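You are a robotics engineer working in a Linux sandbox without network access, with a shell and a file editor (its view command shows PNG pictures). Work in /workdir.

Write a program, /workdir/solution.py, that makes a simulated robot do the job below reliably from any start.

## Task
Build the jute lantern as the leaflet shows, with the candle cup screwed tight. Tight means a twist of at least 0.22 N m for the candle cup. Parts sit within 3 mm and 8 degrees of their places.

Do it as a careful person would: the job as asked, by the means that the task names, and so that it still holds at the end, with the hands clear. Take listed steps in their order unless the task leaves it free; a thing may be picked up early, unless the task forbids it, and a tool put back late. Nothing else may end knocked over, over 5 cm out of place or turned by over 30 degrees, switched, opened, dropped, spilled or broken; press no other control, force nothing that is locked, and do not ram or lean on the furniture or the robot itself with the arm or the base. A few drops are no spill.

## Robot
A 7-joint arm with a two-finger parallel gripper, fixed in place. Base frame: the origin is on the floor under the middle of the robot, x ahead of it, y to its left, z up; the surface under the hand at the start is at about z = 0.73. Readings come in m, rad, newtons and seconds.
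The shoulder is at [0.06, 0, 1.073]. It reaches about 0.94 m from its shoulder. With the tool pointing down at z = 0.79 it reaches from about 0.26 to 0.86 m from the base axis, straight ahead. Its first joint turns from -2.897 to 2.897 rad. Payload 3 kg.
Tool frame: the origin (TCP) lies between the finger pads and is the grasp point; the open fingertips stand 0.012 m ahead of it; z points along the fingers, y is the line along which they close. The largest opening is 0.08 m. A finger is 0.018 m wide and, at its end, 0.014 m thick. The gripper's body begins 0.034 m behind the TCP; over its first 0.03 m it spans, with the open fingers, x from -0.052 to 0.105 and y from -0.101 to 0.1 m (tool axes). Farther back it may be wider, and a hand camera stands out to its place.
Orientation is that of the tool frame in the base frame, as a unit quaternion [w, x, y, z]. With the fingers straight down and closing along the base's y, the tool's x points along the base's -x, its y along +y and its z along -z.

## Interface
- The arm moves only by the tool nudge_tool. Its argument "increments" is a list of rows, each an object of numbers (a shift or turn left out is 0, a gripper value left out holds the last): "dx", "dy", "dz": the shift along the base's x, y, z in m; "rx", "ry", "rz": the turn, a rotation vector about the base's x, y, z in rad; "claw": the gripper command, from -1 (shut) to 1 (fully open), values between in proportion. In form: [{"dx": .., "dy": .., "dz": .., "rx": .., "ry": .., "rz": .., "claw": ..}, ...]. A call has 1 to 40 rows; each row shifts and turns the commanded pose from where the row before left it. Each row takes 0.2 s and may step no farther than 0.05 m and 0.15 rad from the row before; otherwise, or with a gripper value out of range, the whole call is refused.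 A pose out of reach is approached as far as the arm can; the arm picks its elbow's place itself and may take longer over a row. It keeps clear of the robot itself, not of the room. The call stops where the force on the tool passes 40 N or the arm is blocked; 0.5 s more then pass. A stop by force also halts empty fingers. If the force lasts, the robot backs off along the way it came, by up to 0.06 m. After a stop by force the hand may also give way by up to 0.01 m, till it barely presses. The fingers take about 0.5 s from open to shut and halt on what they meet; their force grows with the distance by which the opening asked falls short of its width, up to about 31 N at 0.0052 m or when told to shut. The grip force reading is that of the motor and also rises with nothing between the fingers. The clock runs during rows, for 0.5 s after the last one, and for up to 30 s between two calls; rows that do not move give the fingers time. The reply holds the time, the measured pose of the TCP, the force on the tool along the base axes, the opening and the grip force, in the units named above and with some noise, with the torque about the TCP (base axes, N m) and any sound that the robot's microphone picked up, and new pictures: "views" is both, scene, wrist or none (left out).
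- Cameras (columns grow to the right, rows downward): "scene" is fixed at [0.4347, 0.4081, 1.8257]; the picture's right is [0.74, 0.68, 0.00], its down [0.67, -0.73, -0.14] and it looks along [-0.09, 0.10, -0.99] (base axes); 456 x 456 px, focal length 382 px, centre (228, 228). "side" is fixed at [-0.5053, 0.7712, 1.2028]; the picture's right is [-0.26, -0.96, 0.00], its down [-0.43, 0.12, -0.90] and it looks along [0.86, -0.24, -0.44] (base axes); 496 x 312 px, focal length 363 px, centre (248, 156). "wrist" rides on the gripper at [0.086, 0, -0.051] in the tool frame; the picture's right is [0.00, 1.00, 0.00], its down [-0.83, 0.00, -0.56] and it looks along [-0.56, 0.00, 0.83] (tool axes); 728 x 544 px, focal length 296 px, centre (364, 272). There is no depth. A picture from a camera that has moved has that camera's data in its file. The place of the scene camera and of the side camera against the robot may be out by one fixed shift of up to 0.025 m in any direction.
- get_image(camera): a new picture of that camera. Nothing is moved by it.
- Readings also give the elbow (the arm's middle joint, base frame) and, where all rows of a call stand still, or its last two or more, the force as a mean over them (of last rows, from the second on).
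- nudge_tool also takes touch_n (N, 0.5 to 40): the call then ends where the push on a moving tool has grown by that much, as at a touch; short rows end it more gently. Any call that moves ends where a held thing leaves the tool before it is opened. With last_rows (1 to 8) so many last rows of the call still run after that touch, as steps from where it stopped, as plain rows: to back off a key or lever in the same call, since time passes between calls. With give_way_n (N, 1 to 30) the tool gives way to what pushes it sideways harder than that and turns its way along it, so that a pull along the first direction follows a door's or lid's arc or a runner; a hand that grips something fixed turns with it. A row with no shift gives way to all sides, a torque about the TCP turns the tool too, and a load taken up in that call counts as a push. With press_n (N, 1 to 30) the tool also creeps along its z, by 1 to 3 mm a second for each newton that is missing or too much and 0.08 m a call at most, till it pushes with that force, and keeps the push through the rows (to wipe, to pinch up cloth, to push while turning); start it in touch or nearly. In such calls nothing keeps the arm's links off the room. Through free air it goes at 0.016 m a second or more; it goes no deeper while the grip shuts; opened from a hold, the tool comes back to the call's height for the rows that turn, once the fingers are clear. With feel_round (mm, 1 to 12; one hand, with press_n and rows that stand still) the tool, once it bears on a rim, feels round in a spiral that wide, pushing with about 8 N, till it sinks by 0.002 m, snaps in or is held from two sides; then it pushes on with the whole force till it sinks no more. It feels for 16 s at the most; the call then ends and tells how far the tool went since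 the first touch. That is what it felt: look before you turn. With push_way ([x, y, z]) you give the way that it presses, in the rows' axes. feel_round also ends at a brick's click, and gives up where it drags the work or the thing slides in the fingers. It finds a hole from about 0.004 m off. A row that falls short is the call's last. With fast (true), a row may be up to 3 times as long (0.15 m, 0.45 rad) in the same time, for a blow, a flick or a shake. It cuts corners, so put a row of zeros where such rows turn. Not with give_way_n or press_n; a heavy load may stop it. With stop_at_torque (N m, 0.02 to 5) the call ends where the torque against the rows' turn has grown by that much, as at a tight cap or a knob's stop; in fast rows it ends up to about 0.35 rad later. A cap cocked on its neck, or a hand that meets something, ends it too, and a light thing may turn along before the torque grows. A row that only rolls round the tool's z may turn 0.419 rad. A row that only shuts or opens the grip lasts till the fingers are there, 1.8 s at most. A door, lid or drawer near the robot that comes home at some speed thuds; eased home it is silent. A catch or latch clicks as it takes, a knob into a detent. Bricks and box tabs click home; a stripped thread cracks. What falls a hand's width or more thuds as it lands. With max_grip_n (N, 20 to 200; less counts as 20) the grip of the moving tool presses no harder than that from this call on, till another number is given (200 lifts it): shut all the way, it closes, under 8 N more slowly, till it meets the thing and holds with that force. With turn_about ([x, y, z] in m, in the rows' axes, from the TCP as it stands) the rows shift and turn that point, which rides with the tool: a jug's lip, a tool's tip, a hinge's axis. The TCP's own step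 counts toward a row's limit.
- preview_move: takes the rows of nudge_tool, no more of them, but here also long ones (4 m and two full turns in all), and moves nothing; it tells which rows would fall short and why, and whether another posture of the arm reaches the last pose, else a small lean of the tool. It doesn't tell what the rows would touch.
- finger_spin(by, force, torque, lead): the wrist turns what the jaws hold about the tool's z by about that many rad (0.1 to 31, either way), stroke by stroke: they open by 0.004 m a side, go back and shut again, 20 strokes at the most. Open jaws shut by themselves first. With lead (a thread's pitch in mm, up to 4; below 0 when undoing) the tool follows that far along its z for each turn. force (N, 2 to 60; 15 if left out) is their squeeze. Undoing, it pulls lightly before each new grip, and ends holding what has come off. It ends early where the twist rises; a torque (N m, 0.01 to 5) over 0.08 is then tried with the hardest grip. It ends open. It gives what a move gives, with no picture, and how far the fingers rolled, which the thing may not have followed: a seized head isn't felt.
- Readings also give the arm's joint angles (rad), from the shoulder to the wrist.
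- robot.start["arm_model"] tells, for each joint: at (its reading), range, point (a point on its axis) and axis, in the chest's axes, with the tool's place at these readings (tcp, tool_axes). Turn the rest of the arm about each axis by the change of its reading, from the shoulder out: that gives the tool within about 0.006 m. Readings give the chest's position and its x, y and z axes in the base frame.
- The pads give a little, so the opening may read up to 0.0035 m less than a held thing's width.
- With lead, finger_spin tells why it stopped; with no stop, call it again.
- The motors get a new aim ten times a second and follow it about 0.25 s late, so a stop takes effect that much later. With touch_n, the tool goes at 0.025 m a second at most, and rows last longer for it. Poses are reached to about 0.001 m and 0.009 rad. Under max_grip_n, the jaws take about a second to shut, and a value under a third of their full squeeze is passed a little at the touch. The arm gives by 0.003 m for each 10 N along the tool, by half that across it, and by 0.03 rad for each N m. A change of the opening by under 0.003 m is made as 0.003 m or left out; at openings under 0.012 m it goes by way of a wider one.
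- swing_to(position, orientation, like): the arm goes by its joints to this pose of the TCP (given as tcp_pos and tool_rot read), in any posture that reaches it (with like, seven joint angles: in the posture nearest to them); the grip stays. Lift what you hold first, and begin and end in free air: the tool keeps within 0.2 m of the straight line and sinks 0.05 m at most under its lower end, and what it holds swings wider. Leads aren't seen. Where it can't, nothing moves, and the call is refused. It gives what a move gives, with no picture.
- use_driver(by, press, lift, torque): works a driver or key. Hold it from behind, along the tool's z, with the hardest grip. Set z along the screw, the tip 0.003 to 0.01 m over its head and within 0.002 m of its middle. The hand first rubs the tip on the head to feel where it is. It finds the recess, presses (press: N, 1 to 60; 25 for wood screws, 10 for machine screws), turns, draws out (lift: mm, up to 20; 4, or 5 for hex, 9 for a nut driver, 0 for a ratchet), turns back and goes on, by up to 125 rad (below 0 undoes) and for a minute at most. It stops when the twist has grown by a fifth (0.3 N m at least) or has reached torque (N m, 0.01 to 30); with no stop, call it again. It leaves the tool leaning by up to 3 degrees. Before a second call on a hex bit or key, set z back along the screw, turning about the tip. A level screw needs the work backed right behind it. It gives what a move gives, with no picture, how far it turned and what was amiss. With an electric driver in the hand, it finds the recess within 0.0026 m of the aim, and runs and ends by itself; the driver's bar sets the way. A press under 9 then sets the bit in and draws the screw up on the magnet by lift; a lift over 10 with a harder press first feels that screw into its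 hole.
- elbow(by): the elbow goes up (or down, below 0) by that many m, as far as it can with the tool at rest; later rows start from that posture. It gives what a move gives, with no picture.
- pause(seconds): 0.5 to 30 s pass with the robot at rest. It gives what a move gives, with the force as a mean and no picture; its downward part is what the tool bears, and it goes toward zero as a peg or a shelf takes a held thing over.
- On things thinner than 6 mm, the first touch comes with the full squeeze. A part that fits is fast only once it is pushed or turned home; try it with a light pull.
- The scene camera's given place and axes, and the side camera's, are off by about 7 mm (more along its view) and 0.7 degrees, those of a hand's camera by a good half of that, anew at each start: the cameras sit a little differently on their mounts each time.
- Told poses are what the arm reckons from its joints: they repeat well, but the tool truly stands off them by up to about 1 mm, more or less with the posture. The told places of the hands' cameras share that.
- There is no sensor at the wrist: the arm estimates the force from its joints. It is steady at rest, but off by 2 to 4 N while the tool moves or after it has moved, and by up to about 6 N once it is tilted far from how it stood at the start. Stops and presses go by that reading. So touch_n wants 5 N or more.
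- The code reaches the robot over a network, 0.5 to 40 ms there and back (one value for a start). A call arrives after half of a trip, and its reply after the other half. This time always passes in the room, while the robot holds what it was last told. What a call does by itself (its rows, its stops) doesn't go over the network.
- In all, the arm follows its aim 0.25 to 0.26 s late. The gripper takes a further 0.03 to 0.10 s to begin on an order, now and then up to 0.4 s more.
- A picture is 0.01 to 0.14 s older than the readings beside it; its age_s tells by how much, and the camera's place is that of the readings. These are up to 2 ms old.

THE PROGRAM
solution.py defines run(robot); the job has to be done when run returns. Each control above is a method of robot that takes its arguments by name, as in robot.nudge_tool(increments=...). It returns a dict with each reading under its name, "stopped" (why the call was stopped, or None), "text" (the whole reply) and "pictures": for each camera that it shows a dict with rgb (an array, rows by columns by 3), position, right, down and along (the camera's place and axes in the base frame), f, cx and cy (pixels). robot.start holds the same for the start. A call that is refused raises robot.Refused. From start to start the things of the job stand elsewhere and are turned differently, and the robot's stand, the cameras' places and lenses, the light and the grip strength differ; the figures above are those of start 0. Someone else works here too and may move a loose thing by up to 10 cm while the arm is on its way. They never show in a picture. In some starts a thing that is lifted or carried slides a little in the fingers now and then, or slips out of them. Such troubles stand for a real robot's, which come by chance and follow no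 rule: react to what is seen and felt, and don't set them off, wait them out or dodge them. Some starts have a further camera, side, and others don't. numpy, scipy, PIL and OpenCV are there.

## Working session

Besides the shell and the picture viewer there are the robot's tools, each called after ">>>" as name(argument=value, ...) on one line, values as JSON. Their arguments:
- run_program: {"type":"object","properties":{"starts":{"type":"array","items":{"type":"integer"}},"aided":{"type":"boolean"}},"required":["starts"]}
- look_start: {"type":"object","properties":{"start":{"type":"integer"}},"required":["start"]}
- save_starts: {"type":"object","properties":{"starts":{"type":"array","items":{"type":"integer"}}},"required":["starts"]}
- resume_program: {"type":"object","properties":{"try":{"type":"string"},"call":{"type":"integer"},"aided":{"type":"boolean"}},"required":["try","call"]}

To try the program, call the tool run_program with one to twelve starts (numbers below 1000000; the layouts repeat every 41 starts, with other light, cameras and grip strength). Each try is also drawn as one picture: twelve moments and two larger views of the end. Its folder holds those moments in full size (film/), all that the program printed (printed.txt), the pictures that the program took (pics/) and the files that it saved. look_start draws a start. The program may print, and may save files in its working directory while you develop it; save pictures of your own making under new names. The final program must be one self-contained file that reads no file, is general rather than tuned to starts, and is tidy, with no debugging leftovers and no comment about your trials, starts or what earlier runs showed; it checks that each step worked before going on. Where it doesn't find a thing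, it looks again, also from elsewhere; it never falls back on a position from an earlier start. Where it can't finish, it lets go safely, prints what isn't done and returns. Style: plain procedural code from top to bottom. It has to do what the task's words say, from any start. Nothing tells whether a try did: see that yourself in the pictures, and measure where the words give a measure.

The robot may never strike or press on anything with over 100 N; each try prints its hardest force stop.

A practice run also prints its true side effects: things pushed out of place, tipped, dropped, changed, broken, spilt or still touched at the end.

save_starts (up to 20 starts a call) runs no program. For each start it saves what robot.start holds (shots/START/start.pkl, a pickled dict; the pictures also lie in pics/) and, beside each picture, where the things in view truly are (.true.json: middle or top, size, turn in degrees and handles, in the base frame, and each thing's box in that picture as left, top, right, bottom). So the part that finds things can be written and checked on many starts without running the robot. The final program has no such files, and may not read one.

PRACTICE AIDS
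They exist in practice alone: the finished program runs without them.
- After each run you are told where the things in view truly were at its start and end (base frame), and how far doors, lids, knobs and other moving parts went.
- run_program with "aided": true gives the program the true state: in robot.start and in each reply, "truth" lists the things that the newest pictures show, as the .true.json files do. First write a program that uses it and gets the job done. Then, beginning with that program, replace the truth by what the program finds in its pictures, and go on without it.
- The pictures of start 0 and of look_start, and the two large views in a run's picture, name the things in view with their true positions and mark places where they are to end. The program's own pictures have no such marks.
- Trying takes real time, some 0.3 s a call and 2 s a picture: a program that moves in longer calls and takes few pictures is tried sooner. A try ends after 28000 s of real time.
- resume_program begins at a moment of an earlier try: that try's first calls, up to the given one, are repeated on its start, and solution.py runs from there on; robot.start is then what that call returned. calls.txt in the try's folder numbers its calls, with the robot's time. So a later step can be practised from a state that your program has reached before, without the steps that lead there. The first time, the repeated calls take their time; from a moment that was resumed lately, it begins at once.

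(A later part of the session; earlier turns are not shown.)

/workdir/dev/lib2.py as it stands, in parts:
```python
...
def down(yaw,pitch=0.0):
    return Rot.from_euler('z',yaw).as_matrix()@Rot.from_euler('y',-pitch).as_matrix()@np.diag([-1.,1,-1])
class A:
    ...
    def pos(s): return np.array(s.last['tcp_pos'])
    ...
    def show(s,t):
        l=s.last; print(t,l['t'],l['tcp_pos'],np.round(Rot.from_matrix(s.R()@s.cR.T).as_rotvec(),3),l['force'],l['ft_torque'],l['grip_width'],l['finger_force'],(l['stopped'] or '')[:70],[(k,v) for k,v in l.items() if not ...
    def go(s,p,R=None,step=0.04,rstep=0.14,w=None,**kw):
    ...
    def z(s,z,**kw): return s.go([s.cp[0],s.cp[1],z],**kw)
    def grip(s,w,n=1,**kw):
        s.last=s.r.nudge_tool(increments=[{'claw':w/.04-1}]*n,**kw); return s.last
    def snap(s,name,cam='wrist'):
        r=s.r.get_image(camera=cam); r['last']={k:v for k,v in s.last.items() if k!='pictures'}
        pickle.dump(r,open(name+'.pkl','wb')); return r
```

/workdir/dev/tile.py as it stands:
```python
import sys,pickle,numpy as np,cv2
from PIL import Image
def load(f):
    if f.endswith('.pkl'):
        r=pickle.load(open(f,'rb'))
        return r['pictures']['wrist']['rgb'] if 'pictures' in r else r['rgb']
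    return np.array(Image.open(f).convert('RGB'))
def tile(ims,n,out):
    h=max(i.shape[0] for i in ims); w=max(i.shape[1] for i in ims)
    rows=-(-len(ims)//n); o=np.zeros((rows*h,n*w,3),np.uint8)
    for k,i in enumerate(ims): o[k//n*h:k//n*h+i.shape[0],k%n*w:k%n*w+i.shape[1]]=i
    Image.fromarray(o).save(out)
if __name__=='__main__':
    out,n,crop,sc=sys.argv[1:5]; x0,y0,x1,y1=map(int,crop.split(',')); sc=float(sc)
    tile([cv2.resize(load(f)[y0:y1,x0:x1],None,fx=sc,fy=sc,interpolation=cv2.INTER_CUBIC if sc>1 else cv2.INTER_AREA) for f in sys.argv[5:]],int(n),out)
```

>>> resume_program(try="runs/009_start0", call=144, aided=true)

```text
start 0: the program ran to its end; ended at 396 s after 144 calls; force stops 0; side effects: jl cup is still touched; picture: runs/012_start0/film.png
truly, at the start (base frame, m): wound drum middle [0.239, 0.776, 0.749], turned 48.0 degrees; walnut disc middle [-0.041, 0.732, 0.743], turned -51.0 degrees; wound drum middle [0.028, 0.759, 0.749], turned 159.0 degrees; walnut disc middle [0.059, 0.654, 0.743], turned -139.0 degrees; wound drum middle [0.181, 0.723, 0.748], turned 85.0 degrees; walnut disc middle [0.122, 0.611, 0.743], turned -121.0 degrees; wound drum middle [0.211, 0.649, 0.747], turned -84.0 degrees; slotted lantern floor middle [0.441, 0.324, 0.748], turned 122.0 degrees; battery candle middle [0.66, 0.203, 0.764], turned 144.0 degrees; wound shade panel middle [0.548, 0.4, 0.783], turned -45.0 degrees; wound shade panel middle [0.583, 0.435, 0.783], turned -45.0 degrees; wound shade panel middle [0.647, 0.301, 0.783], turned -45.0 degrees; wound shade panel middle [0.682, 0.336, 0.783], turned -45.0 degrees; lantern roof middle [0.55, 0.111, 0.755], turned -45.0 degrees; candle cup middle [0.507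, 0.237, 0.75], turned -12.0 degrees; shade board middle [0.537, 0.29, 0.739], turned -45.0 degrees
truly, at the end (base frame, m): wound drum middle [0.351, 0.52, 0.765], turned -17.0 degrees; walnut disc middle [0.35, 0.52, 0.843], turned -152.0 degrees; wound drum middle [0.351, 0.52, 0.797], turned 89.0 degrees; wound drum middle [0.35, 0.52, 0.828], turned 33.0 degrees; slotted lantern floor middle [0.35, 0.52, 0.876], turned 102.0 degrees; battery candle middle [0.66, 0.203, 0.764], turned 144.0 degrees; wound shade panel middle [0.548, 0.4, 0.783], turned -45.0 degrees; wound shade panel middle [0.583, 0.435, 0.783], turned -45.0 degrees; wound shade panel middle [0.647, 0.301, 0.783], turned -45.0 degrees; wound shade panel middle [0.682, 0.336, 0.783], turned -45.0 degrees; lantern roof middle [0.55, 0.111, 0.755], turned -45.0 degrees; candle cup middle [0.35, 0.52, 0.898], turned -171.0 degrees; lantern foot middle [0.35, 0.52, 0.813], turned -75.0 degrees; leaflet middle [0.463, 0.799, 0.863], turned -47.0 degrees; shade board middle [0.537, 0.29, 0.739], turned -45.0 degrees; drum board middle [0.117, 0.717, 0.737], turned -47.0 degrees
tight 1.862 0.04 0.1 0.0433 0.9051 [-49.0, -46.0]
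tight 1.765 0.25 0.4 0.0433 0.9051 [-54.0, -46.0]
tight 1.666 0.2 0.38 0.0433 0.9051 [-60.0, -46.0]
tight 1.565 0.24 0.33 0.0433 0.9051 [-65.0, -46.0]
tight 1.466 0.3 0.48 0.0433 0.9051 [-71.0, -46.0]
tight 1.371 0.43 0.55 0.0437 0.9051 [-74.0, -46.0]
tight 1.27 0.43 0.55 0.0437 0.9048 [-77.0, -46.0]
tight 1.165 0.42 0.5 0.0433 0.9048 [-77.0, -46.0]
tight 1.056 0.19 0.31 0.0429 0.9048 [-78.0, -46.0]
tight 0.959 0.18 0.33 0.0426 0.9047 [-80.0, -46.0]
tight 0.86 0.39 0.48 0.0426 0.9047 [-85.0, -48.0]
tight 0.762 0.23 0.37 0.0426 0.9046 [-91.0, -49.0]
tight 0.658 0.2 0.34 0.0426 0.9045 [-97.0, -50.0]
tight 0.555 0.11 0.22 0.0426 0.9045 [-102.0, -52.0]
tight 0.452 0.12 0.2 0.0426 0.9044 [-108.0, -53.0]
tight 0.358 0.08 0.26 0.0426 0.9044 [-114.0, -55.0]
tight 0.259 0.14 0.18 0.0426 0.9045 [-120.0, -58.0]
tight 0.156 0.04 0.11 0.0426 0.9044 [-125.0, -58.0]
tight 0.058 0.08 0.21 0.0426 0.9044 [-131.0, -59.0]
tight -0.036 0.17 0.25 0.0422 0.9041 [-137.0, -61.0]
tight -0.142 0.17 0.27 0.0426 0.9043 [-143.0, -63.0]
tight -0.247 0.23 0.31 0.0426 0.9042 [-148.0, -65.0]
tight -0.344 0.19 0.33 0.0426 0.9043 [-154.0, -67.0]
tight -0.444 0.18 0.37 0.0426 0.9043 [-160.0, -69.0]
tight -0.543 0.26 0.38 0.0426 0.9042 [-165.0, -72.0]
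tight -0.641 0.32 0.47 0.0426 0.9046 [-171.0, -75.0]
```

```bash
cd /workdir; cat dev/lib2.py > solution.py; cat >> solution.py <<'E'
def run(robot):
    a=A(robot)
    y=np.radians(44); S=np.array([0.3497,0.5198])
    a.go([*S,1.0],down(y)); a.snap('cup')
    a.go([0.659,0.2025,1.0],down(y-.9),w=.056); a.z(.81); a.snap('k0'); a.z(.772,touch_n=6); a.grip(0); a.show('grip'); a.snap('k1')
    a.z(.98); a.go([*S,.98],down(y)); a.snap('k2'); a.z(.95); a.z(.92,touch_n=5,step=.003); a.show('down'); a.snap('k3'); a.grip(.05); a.z(1.0); a.snap('k4')
    P=[(0.5484,0.3990),(0.5836,0.4342),(0.6474,0.3000),(0.6826,0.3352)]
    for i,p in enumerate(P):
        a.go([*p,1.02],down(-np.pi/4),w=.022); a.z(.85); a.snap(f'q{i}0'); a.z(.822,touch_n=6); a.grip(0); a.show('grip'); a.snap(f'q{i}1')
        a.z(1.07); n=y+[0,np.pi,np.pi/2,-np.pi/2][i]; yy=y-np.pi/2 if i<2 else y
        t=S+.042*np.array([np.cos(n),np.sin(n)])
        a.go([*t,1.07],down(yy)); a.z(.976); a.show('over'); a.snap(f'q{i}2')
        a.z(.95,touch_n=5,step=.003); a.show('down')
        if a.pos()[2]>.965:
            a.last=robot.nudge_tool(increments=[{}]*5,press_n=8,feel_round=3); a.show('feel'); a.cp=a.pos()
            a.z(.95,touch_n=5,step=.003); a.show('down')
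        a.snap(f'q{i}3'); a.grip(.02); a.z(1.02); a.snap(f'q{i}4')
    a.go([*S,1.05],down(y)); a.snap('r0')
    a.go([0.551,0.111,1.05],down(-np.pi/4),w=.04); a.z(.81); a.snap('r1'); a.z(.772,touch_n=6); a.grip(0); a.show('grip'); a.snap('r2')
    a.z(1.05); a.snap('r3'); a.go([*S,1.05],down(y)); a.snap('r4'); a.snap('r4s','side')
    a.z(1.01); a.snap('r5'); a.z(.97,touch_n=5,step=.003); a.show('down'); a.snap('r6'); a.grip(.04); a.z(1.08); a.snap('r7'); a.snap('r7s','side')
E
```

```text
(no output)
```

>>> resume_program(try="runs/009_start0", call=144)

```text
start 0: the program ran to its end; ended at 434 s after 104 calls; force stops 0; side effects: none; picture: runs/013_start0/film.png
truly, at the start (base frame, m): wound drum middle [0.239, 0.776, 0.749], turned 48.0 degrees; walnut disc middle [-0.041, 0.732, 0.743], turned -51.0 degrees; wound drum middle [0.028, 0.759, 0.749], turned 159.0 degrees; walnut disc middle [0.059, 0.654, 0.743], turned -139.0 degrees; wound drum middle [0.181, 0.723, 0.748], turned 85.0 degrees; walnut disc middle [0.122, 0.611, 0.743], turned -121.0 degrees; wound drum middle [0.211, 0.649, 0.747], turned -84.0 degrees; slotted lantern floor middle [0.441, 0.324, 0.748], turned 122.0 degrees; battery candle middle [0.66, 0.203, 0.764], turned 144.0 degrees; wound shade panel middle [0.548, 0.4, 0.783], turned -45.0 degrees; wound shade panel middle [0.583, 0.435, 0.783], turned -45.0 degrees; wound shade panel middle [0.647, 0.301, 0.783], turned -45.0 degrees; wound shade panel middle [0.682, 0.336, 0.783], turned -45.0 degrees; lantern roof middle [0.55, 0.111, 0.755], turned -45.0 degrees; candle cup middle [0.507, 0.237, 0.75], turned -12.0 degrees; shade board middle [0.537, 0.29, 0.739], turned -45.0 degrees
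truly, at the end (base frame, m): wound drum middle [0.35, 0.52, 0.765], turned 13.0 degrees; wound drum middle [0.35, 0.52, 0.797], turned 119.0 degrees; walnut disc middle [0.35, 0.52, 0.813], turned -175.0 degrees; wound drum middle [0.35, 0.52, 0.828], turned 64.0 degrees; slotted lantern floor middle [0.35, 0.52, 0.876], turned 131.0 degrees; battery candle middle [0.349, 0.521, 0.924], turned -163.0 degrees; wound shade panel middle [0.449, 0.566, 0.746], turned 50.0 degrees; wound shade panel middle [0.318, 0.491, 0.917], turned -49.0 degrees; wound shade panel middle [0.252, 0.679, 0.744], turned 23.0 degrees; lantern roof middle [0.344, 0.515, 0.97], turned 46.0 degrees; candle cup middle [0.35, 0.52, 0.898], turned -43.0 degrees; lantern foot middle [0.35, 0.52, 0.813], turned -46.0 degrees; leaflet middle [0.463, 0.799, 0.863], turned -47.0 degrees
, 0.9699] [-0.002 -0.001 -0.005] [1.2, 0.5, 1.7] [-0.14, 0.12, -0.03] 0.0049 31.5 stopped in row 4: the force on the tool changed by as much as was aske []
feel 385.9 [0.3211, 0.5486, 0.9675] [ 0.001 -0.004 -0.091] [1.8, 2.8, 7.8] [-0.15, -0.04, -0.02] 0.0049 31.6  [('mean force', [0.24, 1.19, 7.99]), ('the tool went since the first touch', [0.0005, 0.0008, -0.0011])]
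STOP 386.9 [0.3207, 0.5492, 0.9675] [ 0.     0.    -0.083] [0.9, 2.7, 5.0] [-0.24, 0.15, -0.04] 0.0049 31.1 stopped in row 2: the force on the tool changed by as much as was aske []
down 386.9 [0.3207, 0.5492, 0.9675] [ 0.     0.    -0.083] [0.9, 2.7, 5.0] [-0.24, 0.15, -0.04] 0.0049 31.1 stopped in row 2: the force on the tool changed by as much as was aske []
grip 396.8 [0.683, 0.3344, 0.8216] [ 0.     0.    -0.066] [1.8, 1.1, 2.2] [-0.01, 0.08, 0.3] 0.0049 30.5  [('mean force', [1.6, 1.07, 2.02])]
over 402.8 [0.3798, 0.4899, 0.9751] [ 0.001 -0.004 -0.072] [1.0, 2.1, 2.0] [-0.23, 0.05, 0.08] 0.0049 31.0  []
STOP 404.4 [0.379, 0.4893, 0.967] [-0.002 -0.001 -0.074] [1.7, 1.3, 2.2] [-0.16, 0.13, -0.02] 0.0049 31.3 stopped in row 5: the force on the tool changed by as much as was aske []
down 404.4 [0.379, 0.4893, 0.967] [-0.002 -0.001 -0.074] [1.7, 1.3, 2.2] [-0.16, 0.13, -0.02] 0.0049 31.3 stopped in row 5: the force on the tool changed by as much as was aske []
feel 411.8 [0.3773, 0.4903, 0.9543] [-0.005 -0.015 -0.059] [0.9, 0.9, 4.2] [-0.19, 0.07, 0.08] 0.0049 30.9 stopped in row 5: it sank and bears again, or is held from two sides;  [('mean force', [1.73, 1.29, 8.58]), ('the tool went since the first touch', [-0.0024, 0.0006, -0.0111])]
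STOP 412.9 [0.3772, 0.4904, 0.9542] [-0.005 -0.015 -0.059] [1.1, 0.8, 3.5] [-0.21, 0.19, 0.08] 0.0049 30.8 stopped in row 2: the force on the tool changed by as much as was aske []
down 412.9 [0.3772, 0.4904, 0.9542] [-0.005 -0.015 -0.059] [1.1, 0.8, 3.5] [-0.21, 0.19, 0.08] 0.0049 30.8 stopped in row 2: the force on the tool changed by as much as was aske []
grip 423.5 [0.551, 0.1101, 0.771] [-0.008  0.001 -0.055] [1.9, 2.2, 4.6] [-0.3, 0.16, -0.03] 0.019 31.1  [('mean force', [1.74, 2.53, 4.49])]
STOP 432.2 [0.3498, 0.5198, 0.9861] [ 0.    -0.011 -0.057] [0.9, 3.1, -0.2] [-0.37, 0.08, -0.02] 0.019 31.0 stopped in row 10: the force on the tool changed by as much as was ask []
down 432.2 [0.3498, 0.5198, 0.9861] [ 0.    -0.011 -0.057] [0.9, 3.1, -0.2] [-0.37, 0.08, -0.02] 0.019 31.0 stopped in row 10: the force on the tool changed by as much as was ask []
```

```bash
cd /workdir/runs/013_start0; head -22 printed.txt | grep -v STOP | cut -c1-330; python3 ../../dev/tile.py ../../v/a.png 6 184,60,544,500 0.7 cup.pkl k?.pkl q0?.pkl r0.pkl q1{2,3,4}.pkl q2{2,3,4}.pkl;  python3 - <<'E'
import sys,pickle,cv2; sys.path.insert(0,'../../dev')
from tile import *
ims=[load(f'r{i}.pkl')[30:500,114:614] for i in (1,3,4,6)]
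s=pickle.load(open('r4s.pkl','rb'))['pictures']['side']['rgb']; ims.append(cv2.resize(s[20:140,200:330],(500,470),interpolation=cv2.INTER_CUBIC)); ims.append(load('r7.pkl')[30:500,114:614])
tile(ims,3,'../../v/b.png')
E
```

```text
grip 293.9 [0.6593, 0.2032, 0.7928] [ 0.006  0.002 -0.002] [2.0, 1.3, 2.1] [-0.08, 0.03, 0.09] 0.0057 31.1  [('mean force', [1.68, 0.73, 0.94])]
down 300.2 [0.3492, 0.5209, 0.9515] [-0.001  0.004 -0.002] [0.5, 1.7, 2.8] [-0.22, 0.04, 0.04] 0.0057 31.5 stopped in row 2: the force on the tool changed by as much as was aske []
grip 309.7 [0.5491, 0.3981, 0.8221] [ 0.002  0.004 -0.005] [2.1, 1.2, 1.6] [-0.17, 0.17, 0.05] 0.0049 31.4  [('mean force', [2.16, 1.11, 1.59])]
over 314.4 [0.4333, 0.5004, 0.9761] [0.001 0.002 0.002] [0.4, 0.9, 2.2] [-0.11, 0.01, 0.03] 0.0 24.2  []
down 316.8 [0.4332, 0.5, 0.9499] [0.001 0.002 0.002] [0.6, 1.7, 1.1] [-0.2, 0.02, 0.07] 0.0 24.5  []
grip 324.5 [0.5834, 0.4342, 0.8219] [-0.001  0.003  0.004] [1.7, 1.6, 2.0] [-0.13, 0.21, 0.05] 0.0049 30.4  [('mean force', [1.67, 1.59, 2.06])]
over 331.1 [0.3196, 0.4909, 0.9759] [-0.001 -0.002  0.002] [1.3, 1.2, 1.0] [-0.08, 0.14, 0.08] 0.003 31.2  []
down 332.4 [0.3198, 0.4905, 0.9708] [ 0.  0. -0.] [0.9, 0.6, -0.6] [-0.08, 0.02, -0.1] 0.003 31.2 stopped in row 4: the force on the tool changed by as much as was aske []
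feel 350.2 [0.3195, 0.4905, 0.9586] [0.    0.    0.004] [1.0, -0.5, 9.2] [-0.24, 0.13, -0.06] 0.003 30.8  [('mean force', [0.91, 0.02, 7.69]), ('the tool went since the first touch', [-0.0005, -0.0002, -0.0006])]
down 351.1 [0.3196, 0.4907, 0.9596] [ 0.     0.    -0.005] [0.5, 0.3, 3.7] [-0.21, 0.15, 0.07] 0.003 30.7 stopped in row 2: the force on the tool changed by as much as was aske []
grip 361.3 [0.6468, 0.2982, 0.8204] [ 0.002  0.006 -0.009] [0.5, 1.7, 1.3] [-0.09, 0.09, 0.02] 0.0049 31.0  [('mean force', [0.54, 1.66, 1.18])]
over 367.4 [0.3201, 0.5474, 0.9748] [-0.001 -0.003 -0.005] [1.7, 0.9, 1.2] [-0.09, 0.12, -0.06] 0.0049 31.6  []
down 368.7 [0.3204, 0.5475, 0.9699] [-0.002 -0.001 -0.005] [1.2, 0.5, 1.7] [-0.14, 0.12, -0.03] 0.0049 31.5 stopped in row 4: the force on the tool changed by as much as was aske []
feel 385.9 [0.3211, 0.5486, 0.9675] [ 0.001 -0.004 -0.091] [1.8, 2.8, 7.8] [-0.15, -0.04, -0.02] 0.0049 31.6  [('mean force', [0.24, 1.19, 7.99]), ('the tool went since the first touch', [0.0005, 0.0008, -0.0011])]
down 386.9 [0.3207, 0.5492, 0.9675] [ 0.     0.    -0.083] [0.9, 2.7, 5.0] [-0.24, 0.15, -0.04] 0.0049 31.1 stopped in row 2: the force on the tool changed by as much as was aske []
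```

View /workdir/v/a.png

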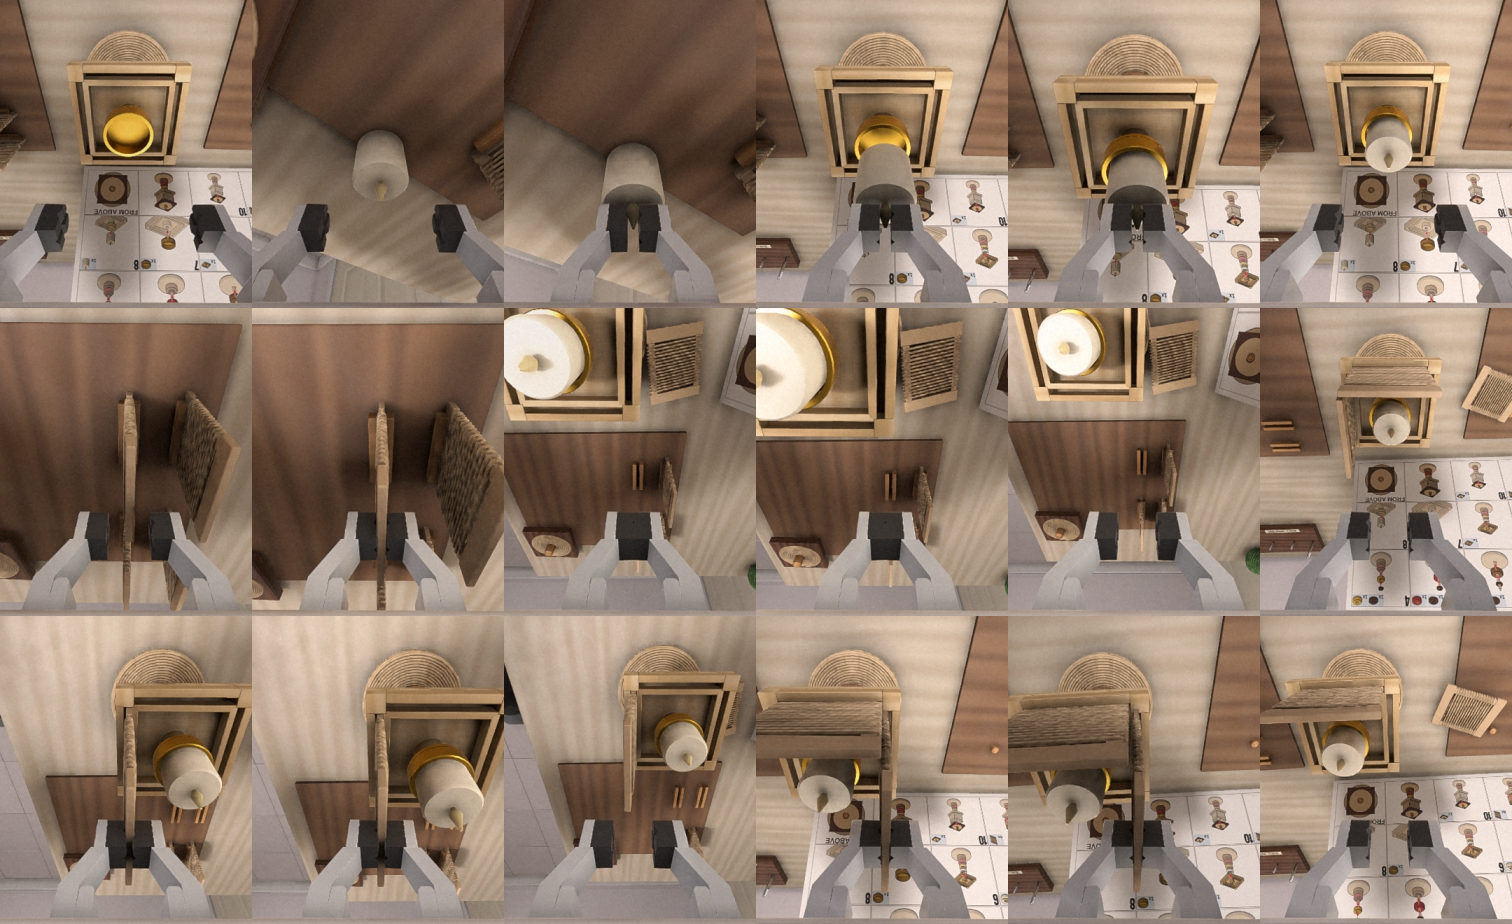

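View /workdir/v/b.png

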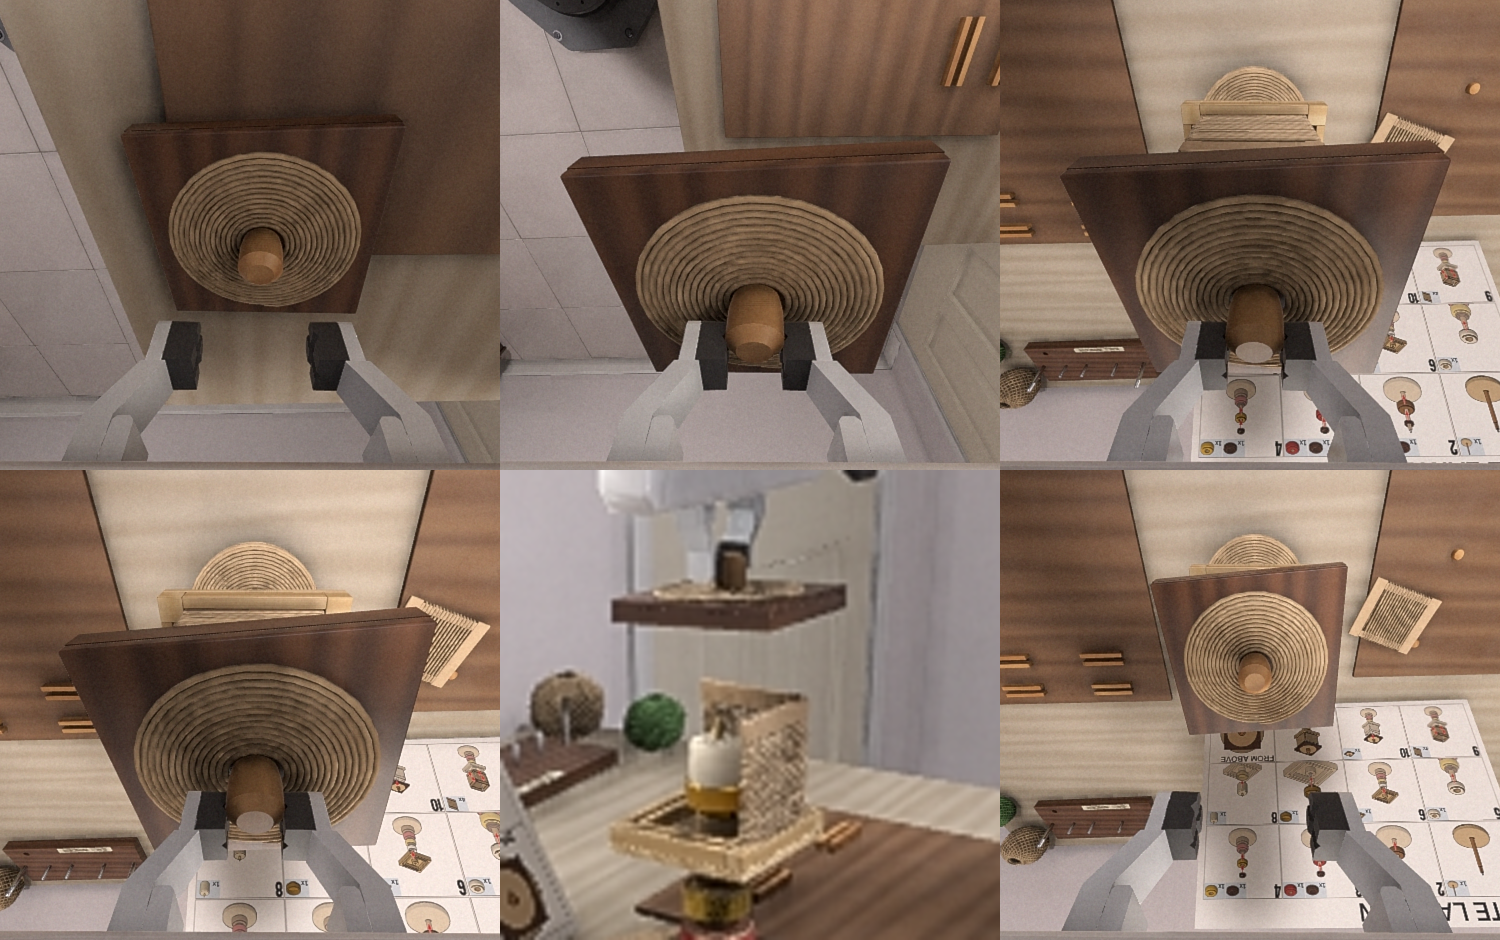

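```bash
cd /workdir/runs/013_start0; grep STOP printed.txt | head -8| cut -c1-330; sed -n '155,185p' calls.txt | tr '\n' ';'; python3 - <<'E'
import sys,pickle,cv2; sys.path.insert(0,'../../dev')
from tile import *
for n in ('q01','q02','q11','q12'): print(pickle.load(open(n+'.pkl','rb'))['last']['text'][-200:])
tile([cv2.resize(load(f'{n}.pkl')[90:510,294:434],None,fx=1.8,fy=1.8,interpolation=cv2.INTER_CUBIC) for n in ('q00','q01','q11','q12','q21','q22')],6,'../../v/b.png')
E
```

```text
STOP 293.0 [0.6597, 0.2024, 0.7927] [ 0.002  0.002 -0.002] [1.9, 1.6, 0.4] [-0.14, 0.14, -0.08] 0.0562 0.0 stopped in row 1: the force on the tool changed by as much as was aske []
STOP 300.2 [0.3492, 0.5209, 0.9515] [-0.001  0.004 -0.002] [0.5, 1.7, 2.8] [-0.22, 0.04, 0.04] 0.0057 31.5 stopped in row 2: the force on the tool changed by as much as was aske []
STOP 313.3 [0.4329, 0.5, 1.0699] [0.001 0.002 0.002] [0.7, 0.9, 0.0] [-0.1, 0.09, 0.03] 0.0 24.0 stopped in row 5: the held thing left the tool; the commanded pose is  [('heard', 'thud')]
STOP 332.4 [0.3198, 0.4905, 0.9708] [ 0.  0. -0.] [0.9, 0.6, -0.6] [-0.08, 0.02, -0.1] 0.003 31.2 stopped in row 4: the force on the tool changed by as much as was aske []
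STOP 351.1 [0.3196, 0.4907, 0.9596] [ 0.     0.    -0.005] [0.5, 0.3, 3.7] [-0.21, 0.15, 0.07] 0.003 30.7 stopped in row 2: the force on the tool changed by as much as was aske []
STOP 368.7 [0.3204, 0.5475, 0.9699] [-0.002 -0.001 -0.005] [1.2, 0.5, 1.7] [-0.14, 0.12, -0.03] 0.0049 31.5 stopped in row 4: the force on the tool changed by as much as was aske []
STOP 386.9 [0.3207, 0.5492, 0.9675] [ 0.     0.    -0.083] [0.9, 2.7, 5.0] [-0.24, 0.15, -0.04] 0.0049 31.1 stopped in row 2: the force on the tool changed by as much as was aske []
STOP 404.4 [0.379, 0.4893, 0.967] [-0.002 -0.001 -0.074] [1.7, 1.3, 2.2] [-0.16, 0.13, -0.02] 0.0049 31.3 stopped in row 5: the force on the tool changed by as much as was aske []
155 298.4 s get_image;156 299.2 s nudge_tool;157 300.2 s nudge_tool;158 300.3 s get_image;159 301.4 s nudge_tool;160 302.4 s nudge_tool;161 302.4 s get_image;162 305.4 s nudge_tool;163 307.0 s nudge_tool;164 307.1 s get_image;165 308.8 s nudge_tool;166 309.7 s nudge_tool;167 309.7 s get_image;168 311.7 s nudge_tool;169 313.3 s nudge_tool;170 314.4 s nudge_tool;171 314.4 s get_image;172 316.8 s nudge_tool;173 316.8 s get_image;174 317.8 s nudge_tool;175 318.7 s nudge_tool;176 318.8 s get_image;177 320.3 s nudge_tool;178 321.9 s nudge_tool;179 321.9 s get_image;180 323.6 s nudge_tool;181 324.5 s nudge_tool;182 324.5 s get_image;183 326.5 s nudge_tool;184 329.2 s nudge_tool;185 331.1 s nudge_tool;6, 1.517]
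elbow: [0.2589, 0.1459, 1.2871]
joints allow a turn about the tool's z of: [1.222, -5.76]
chest position: [0.0001, 0.0, 1.073]
chest axes: [[1.0, 0.0, 0.0], [0.0, 1.0, 0.0], [0.0, 0.0, 1.0]]
4, 1.778]
elbow: [0.1799, 0.134, 1.3461]
joints allow a turn about the tool's z of: [0.349, -5.934]
chest position: [0.0001, 0.0, 1.073]
chest axes: [[1.0, 0.0, 0.0], [0.0, 1.0, 0.0], [0.0, 0.0, 1.0]]
5, 1.522]
elbow: [0.2779, 0.162, 1.2539]
joints allow a turn about the tool's z of: [1.047, -5.585]
chest position: [0.0001, 0.0, 1.073]
chest axes: [[1.0, 0.0, 0.0], [0.0, 1.0, 0.0], [0.0, 0.0, 1.0]]
, 1.923]
elbow: [0.1278, 0.1049, 1.3749]
joints allow a turn about the tool's z of: [0.175, -5.585]
chest position: [0.0001, 0.0, 1.073]
chest axes: [[1.0, 0.0, 0.0], [0.0, 1.0, 0.0], [0.0, 0.0, 1.0]]
```

View /workdir/v/b.png

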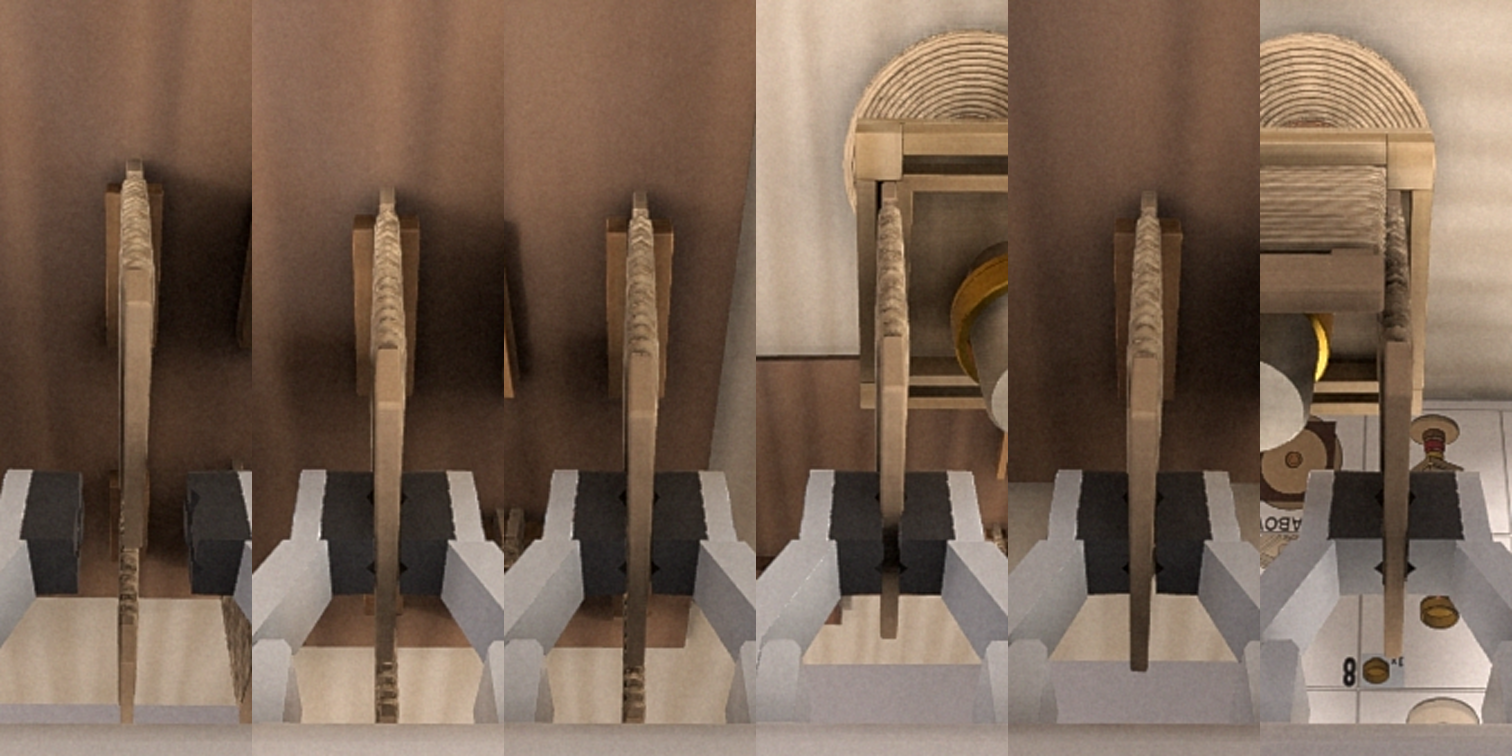

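```bash
cd /workdir; cat dev/lib2.py > solution.py; cat >> solution.py <<'E'
def run(robot):
    a=A(robot)
    y=np.radians(44); S=np.array([0.3497,0.5198])
    P=[(0.5484,0.3990),(0.5836,0.4342),(0.6474,0.3000),(0.6826,0.3352)]
    for i,(p,zg,st) in enumerate(zip(P,(.812,.822,.812,.822),(.04,.015,.04,.04))):
        a.go([*p,1.02],down(-np.pi/4),w=.022); a.z(.85); a.z(zg,touch_n=6); a.grip(0); a.show('grip'); a.snap(f'q{i}0')
        a.z(.84,step=st); a.show('up1'); a.snap(f'q{i}1')
        a.z(1.07,step=st); a.show('up2'); a.snap(f'q{i}2')
        a.go([.45,.4,1.07],step=st); a.show('mv'); a.snap(f'q{i}3')
        a.go([*p,1.07],step=st); a.z(.85,step=st); a.show('back'); a.snap(f'q{i}4')
        a.z(zg,touch_n=6); a.show('down'); a.grip(.02); a.z(1.02)
E
```

```text
(no output)
```

>>> resume_program(try="runs/013_start0", call=161)

```text
start 0: the program ran to its end; ended at 382 s after 68 calls; force stops 0; side effects: none; picture: runs/014_start0/film.png
truly, at the start (base frame, m): wound drum middle [0.239, 0.776, 0.749], turned 48.0 degrees; walnut disc middle [-0.041, 0.732, 0.743], turned -51.0 degrees; wound drum middle [0.028, 0.759, 0.749], turned 159.0 degrees; walnut disc middle [0.059, 0.654, 0.743], turned -139.0 degrees; wound drum middle [0.181, 0.723, 0.748], turned 85.0 degrees; walnut disc middle [0.122, 0.611, 0.743], turned -121.0 degrees; wound drum middle [0.211, 0.649, 0.747], turned -84.0 degrees; slotted lantern floor middle [0.441, 0.324, 0.748], turned 122.0 degrees; battery candle middle [0.66, 0.203, 0.764], turned 144.0 degrees; wound shade panel middle [0.548, 0.4, 0.783], turned -45.0 degrees; wound shade panel middle [0.583, 0.435, 0.783], turned -45.0 degrees; wound shade panel middle [0.647, 0.301, 0.783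], turned -45.0 degrees; wound shade panel middle [0.682, 0.336, 0.783], turned -45.0 degrees; lantern roof middle [0.55, 0.111, 0.755], turned -45.0 degrees; candle cup middle [0.507, 0.237, 0.75], turned -12.0 degrees; shade board middle [0.537, 0.29, 0.739], turned -45.0 degrees
truly, at the end (base frame, m): wound drum middle [0.35, 0.52, 0.765], turned 13.0 degrees; walnut disc middle [0.35, 0.519, 0.843], turned -121.0 degrees; wound drum middle [0.35, 0.52, 0.797], turned 119.0 degrees; wound drum middle [0.35, 0.52, 0.828], turned 64.0 degrees; slotted lantern floor middle [0.35, 0.52, 0.876], turned 134.0 degrees; battery candle middle [0.349, 0.521, 0.924], turned -163.0 degrees; wound shade panel middle [0.552, 0.404, 0.783], turned -45.0 degrees; wound shade panel middle [0.584, 0.435, 0.783], turned -45.0 degrees; wound shade panel middle [0.651, 0.305, 0.783], turned -45.0 degrees; wound shade panel middle [0.687, 0.34, 0.783], turned -45.0 degrees; lantern roof middle [0.55, 0.111, 0.755], turned -45.0 degrees; candle cup middle [0.35, 0.52, 0.898], turned -43.0 degrees; shade board middle [0.537, 0.29, 0.739], turned -45.0 degrees; dyed twine ball middle [1.025, 0.396, 0.761], turned 175.0 degrees; winder base middle [0.926, 0.58, 0.767], turned -45.0 degrees
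.01] 0.0053 31.5  []
up2 312.6 [0.5482, 0.3992, 1.07] [-0.002  0.001 -0.   ] [0.6, 0.7, -0.4] [-0.12, -0.02, -0.04] 0.0053 30.8  []
mv 313.9 [0.4496, 0.4002, 1.0703] [-0.001 -0.002 -0.   ] [2.1, 0.1, 0.6] [0.03, 0.24, -0.08] 0.0053 31.3  []
back 318.4 [0.5482, 0.3994, 0.8504] [ 0.  0. -0.] [0.4, 2.5, 1.1] [-0.32, -0.01, -0.01] 0.0053 31.8  []
down 320.5 [0.5489, 0.3993, 0.8124] [ 0.  0. -0.] [-0.5, 1.1, 1.4] [-0.09, -0.09, 0.05] 0.0053 31.3  []
grip 328.2 [0.5836, 0.4346, 0.8219] [-0.001 -0.002 -0.   ] [3.0, 1.3, 2.7] [-0.07, 0.24, -0.02] 0.0049 31.3  [('mean force', [2.93, 1.31, 2.72])]
up1 329.2 [0.5836, 0.4347, 0.8399] [ 0.  0. -0.] [1.2, 0.1, -1.4] [0.12, 0.09, -0.12] 0.0049 31.2  []
up2 333.0 [0.5835, 0.4349, 1.0707] [-0.003 -0.001 -0.   ] [2.4, 2.2, -0.2] [-0.21, 0.23, -0.1] 0.0049 31.3  []
mv 335.6 [0.4497, 0.4004, 1.0699] [-0.001 -0.002 -0.   ] [2.5, 1.6, 0.5] [-0.15, 0.17, -0.12] 0.0049 31.0  []
back 341.7 [0.584, 0.4354, 0.8505] [-0.001 -0.002 -0.   ] [1.2, 3.2, 0.5] [-0.28, 0.12, 0.08] 0.0049 30.6  []
down 343.4 [0.5842, 0.4352, 0.8224] [-0.001 -0.002 -0.   ] [1.2, -0.6, 2.1] [0.07, 0.14, 0.07] 0.0049 31.5  []
grip 351.7 [0.6475, 0.3009, 0.8122] [ 0.  0. -0.] [0.0, 1.0, 1.2] [-0.06, -0.04, 0.03] 0.0053 31.1  [('mean force', [0.11, 0.74, 1.17])]
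up1 352.5 [0.647, 0.3007, 0.8399] [-0.002  0.001 -0.   ] [1.3, 1.8, 0.9] [-0.14, 0.15, -0.07] 0.0053 30.7  []
up2 354.3 [0.6471, 0.3004, 1.0702] [-0.002  0.001 -0.   ] [1.2, 2.3, -0.1] [-0.24, 0.06, -0.03] 0.0053 30.8  []
mv 356.1 [0.4502, 0.4008, 1.0697] [-0.001 -0.002 -0.   ] [0.4, 0.5, 1.2] [-0.02, 0.03, -0.02] 0.0053 30.8  []
back 359.6 [0.6482, 0.3006, 0.8497] [-0.001 -0.002 -0.   ] [1.4, 1.1, -0.6] [-0.05, 0.09, 0.03] 0.0053 31.2  []
down 361.7 [0.6475, 0.3008, 0.8121] [ 0.  0. -0.] [0.2, 0.3, 1.4] [0.0, -0.12, -0.02] 0.0053 31.1  []
grip 369.6 [0.683, 0.3357, 0.8221] [-0.001 -0.002 -0.   ] [0.8, 0.8, 1.5] [-0.17, 0.03, 0.07] 0.0049 30.7  [('mean force', [0.73, 0.79, 1.52])]
up1 370.4 [0.6824, 0.3356, 0.839] [ 0.  0. -0.] [1.8, 0.8, 0.0] [-0.07, 0.22, -0.04] 0.0049 31.1  []
up2 372.2 [0.6823, 0.3358, 1.0693] [ 0.  0. -0.] [0.4, 1.8, 0.5] [-0.18, 0.06, -0.11] 0.0049 31.2  []
mv 374.1 [0.4497, 0.4009, 1.0698] [-0.001 -0.002 -0.   ] [2.5, 1.0, 0.6] [0.05, 0.19, -0.08] 0.0049 31.0  []
back 378.0 [0.6829, 0.3357, 0.8496] [-0.001 -0.002 -0.   ] [1.8, 1.4, 0.3] [0.01, 0.15, -0.01] 0.0049 31.3  []
down 379.7 [0.6827, 0.3357, 0.8218] [-0.001 -0.002 -0.   ] [1.0, 2.1, 3.0] [-0.12, 0.01, 0.06] 0.0049 30.9  []
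```

```bash
cd /workdir/runs/014_start0; cut -c1-200 printed.txt | awk '{print $1,$2,$3,$4,$5,$(NF-8),$(NF-7),$(NF-6),$(NF-5),$(NF-4),$(NF-3),$(NF-2),$(NF-1),$NF}' | head -20;  python3 ../../dev/tile.py ../../v/a.png 10 319,140,409,510 1.4 q??.pkl
```

```text
grip 309.9 [0.5487, 0.3994, 0.8118] 0.13, 0.07] 0.0053 31.0 [('mean force', [1.33, 1.4, 2.88])]
up1 310.8 [0.5482, 0.3995, 0.8405] [0.9, 1.2, -0.7] [-0.2, 0.16, 0.01] 0.0053 31.5 []
up2 312.6 [0.5482, 0.3992, 1.07] [0.6, 0.7, -0.4] [-0.12, -0.02, -0.04] 0.0053 30.8 []
mv 313.9 [0.4496, 0.4002, 1.0703] [2.1, 0.1, 0.6] [0.03, 0.24, -0.08] 0.0053 31.3 []
back 318.4 [0.5482, 0.3994, 0.8504] [0.4, 2.5, 1.1] [-0.32, -0.01, -0.01] 0.0053 31.8 []
down 320.5 [0.5489, 0.3993, 0.8124] [-0.5, 1.1, 1.4] [-0.09, -0.09, 0.05] 0.0053 31.3 []
grip 328.2 [0.5836, 0.4346, 0.8219] 0.24, -0.02] 0.0049 31.3 [('mean force', [2.93, 1.31, 2.72])]
up1 329.2 [0.5836, 0.4347, 0.8399] [1.2, 0.1, -1.4] [0.12, 0.09, -0.12] 0.0049 31.2 []
up2 333.0 [0.5835, 0.4349, 1.0707] [2.4, 2.2, -0.2] [-0.21, 0.23, -0.1] 0.0049 31.3 []
mv 335.6 [0.4497, 0.4004, 1.0699] [2.5, 1.6, 0.5] [-0.15, 0.17, -0.12] 0.0049 31.0 []
back 341.7 [0.584, 0.4354, 0.8505] [1.2, 3.2, 0.5] [-0.28, 0.12, 0.08] 0.0049 30.6 []
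down 343.4 [0.5842, 0.4352, 0.8224] [1.2, -0.6, 2.1] [0.07, 0.14, 0.07] 0.0049 31.5 []
grip 351.7 [0.6475, 0.3009, 0.8122] -0.04, 0.03] 0.0053 31.1 [('mean force', [0.11, 0.74, 1.17])]
up1 352.5 [0.647, 0.3007, 0.8399] [1.3, 1.8, 0.9] [-0.14, 0.15, -0.07] 0.0053 30.7 []
up2 354.3 [0.6471, 0.3004, 1.0702] [1.2, 2.3, -0.1] [-0.24, 0.06, -0.03] 0.0053 30.8 []
mv 356.1 [0.4502, 0.4008, 1.0697] [0.4, 0.5, 1.2] [-0.02, 0.03, -0.02] 0.0053 30.8 []
back 359.6 [0.6482, 0.3006, 0.8497] [1.4, 1.1, -0.6] [-0.05, 0.09, 0.03] 0.0053 31.2 []
down 361.7 [0.6475, 0.3008, 0.8121] [0.2, 0.3, 1.4] [0.0, -0.12, -0.02] 0.0053 31.1 []
grip 369.6 [0.683, 0.3357, 0.8221] 0.03, 0.07] 0.0049 30.7 [('mean force', [0.73, 0.79, 1.52])]
up1 370.4 [0.6824, 0.3356, 0.839] [1.8, 0.8, 0.0] [-0.07, 0.22, -0.04] 0.0049 31.1 []
```

View /workdir/v/a.png

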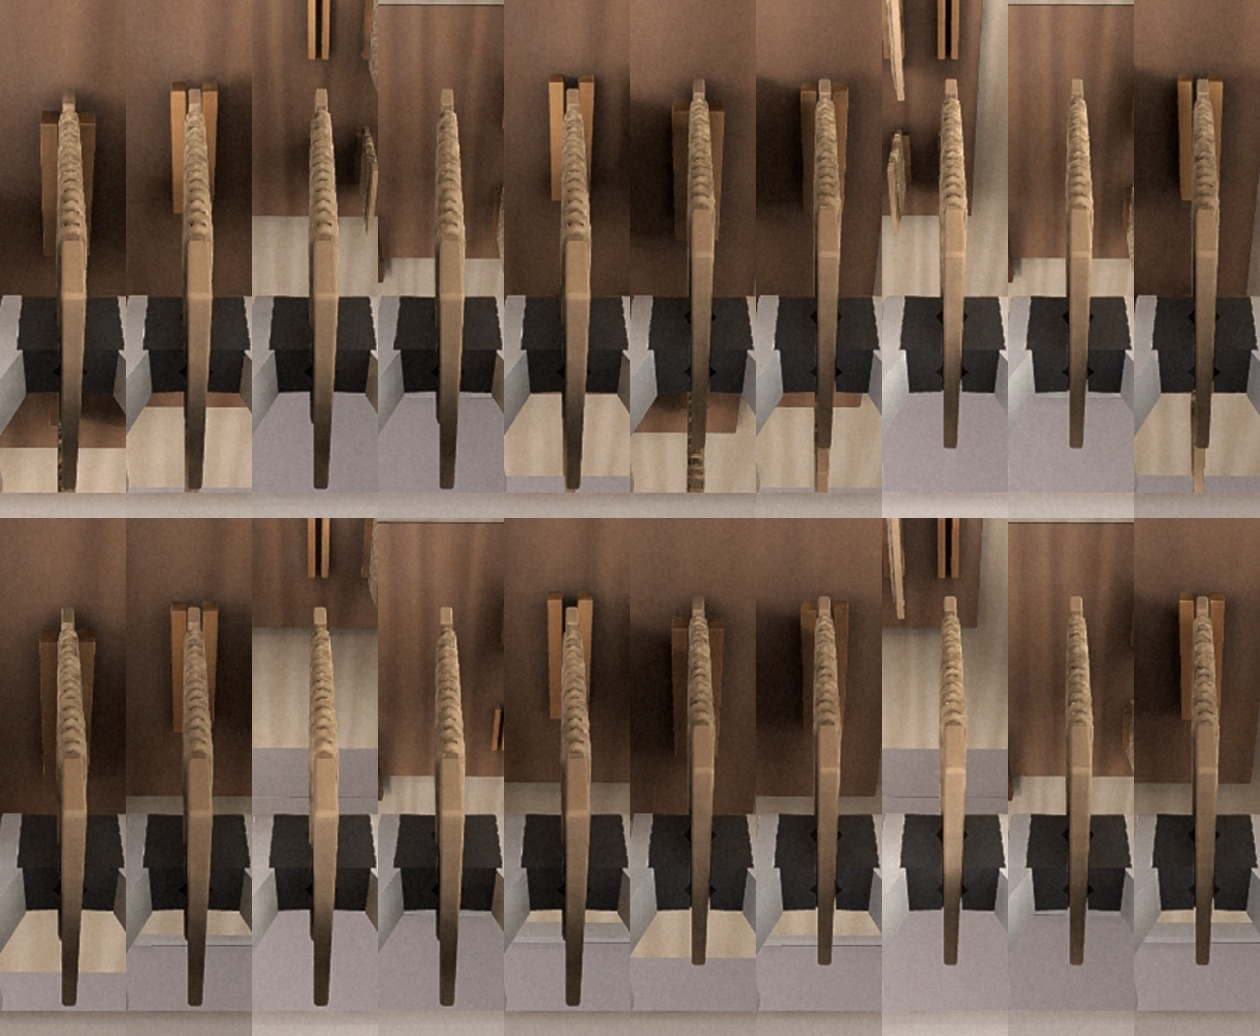

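```bash
cd /workdir; cat dev/lib2.py > solution.py; cat >> solution.py <<'E'
def run(robot):
    a=A(robot)
    y=np.pi/4; S=[0.3497,0.5196]
    def showoff(n):
        a.z(1.05); a.go([0.3,0.45,1.1],down(1.0)); a.go([0,0.55,1.1],down(2.0)); a.go([-0.15,0.6,1.1],down(2.7))
        a.go([-0.27,0.69,1.1],down(2.8,1.75)); a.show('s'); a.snap(n+'0','side')
        a.go([-0.27,0.69,1.1],down(2.8,1.2)); a.snap(n+'1','side')
        a.go([-0.27,0.69,1.16],down(2.8,.2)); a.snap(n+'2','side')
        a.go([-0.15,0.6,1.1],down(2.7)); a.go([0,0.55,1.1],down(2.0)); a.go([0.3,0.45,1.1],down(1.0))
    a.go([0.551,0.111,1.0],down(y-.8),w=.04); a.z(.81); a.z(.770,touch_n=6); a.grip(0); showoff('roof')
    a.go([0.53,0.13,1.0],down(y-.8)); a.z(.81); a.z(.765,touch_n=6); a.show('set'); a.grip(.04); a.z(.95)
    a.go([0.507,0.2365,.95],down(y-.5),w=.06); a.z(.79); a.z(.758,touch_n=8); a.grip(0); showoff('cup')
    a.go([0.507,0.2365,.95],down(y-.5)); a.z(.79); a.z(.755,touch_n=6); a.grip(.06); a.z(.98)
    for p,d,h,yaw,zg in [((0.239,0.776),.058,.022,y+.6,.757),((0.028,0.759),.052,.022,y+1.0,.7515),((0.181,0.723),.046,.02,y+.3,.761)]:
        a.go([*p,0.98],down(yaw),w=d+.014); a.z(.79); a.z(zg,touch_n=8)
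        for k in (.001,.002,.003,.004,.006,.05):
            a.grip(d+.008); a.grip(d-k,4); print(d,k,a.last['grip_width'],a.last['finger_force'])
        a.grip(d+.008); a.grip(0,3,max_grip_n=20); print('max20',a.last['grip_width'],a.last['finger_force'])
        a.grip(d+.014,max_grip_n=200); a.z(.98)
E
```

```text
(no output)
```

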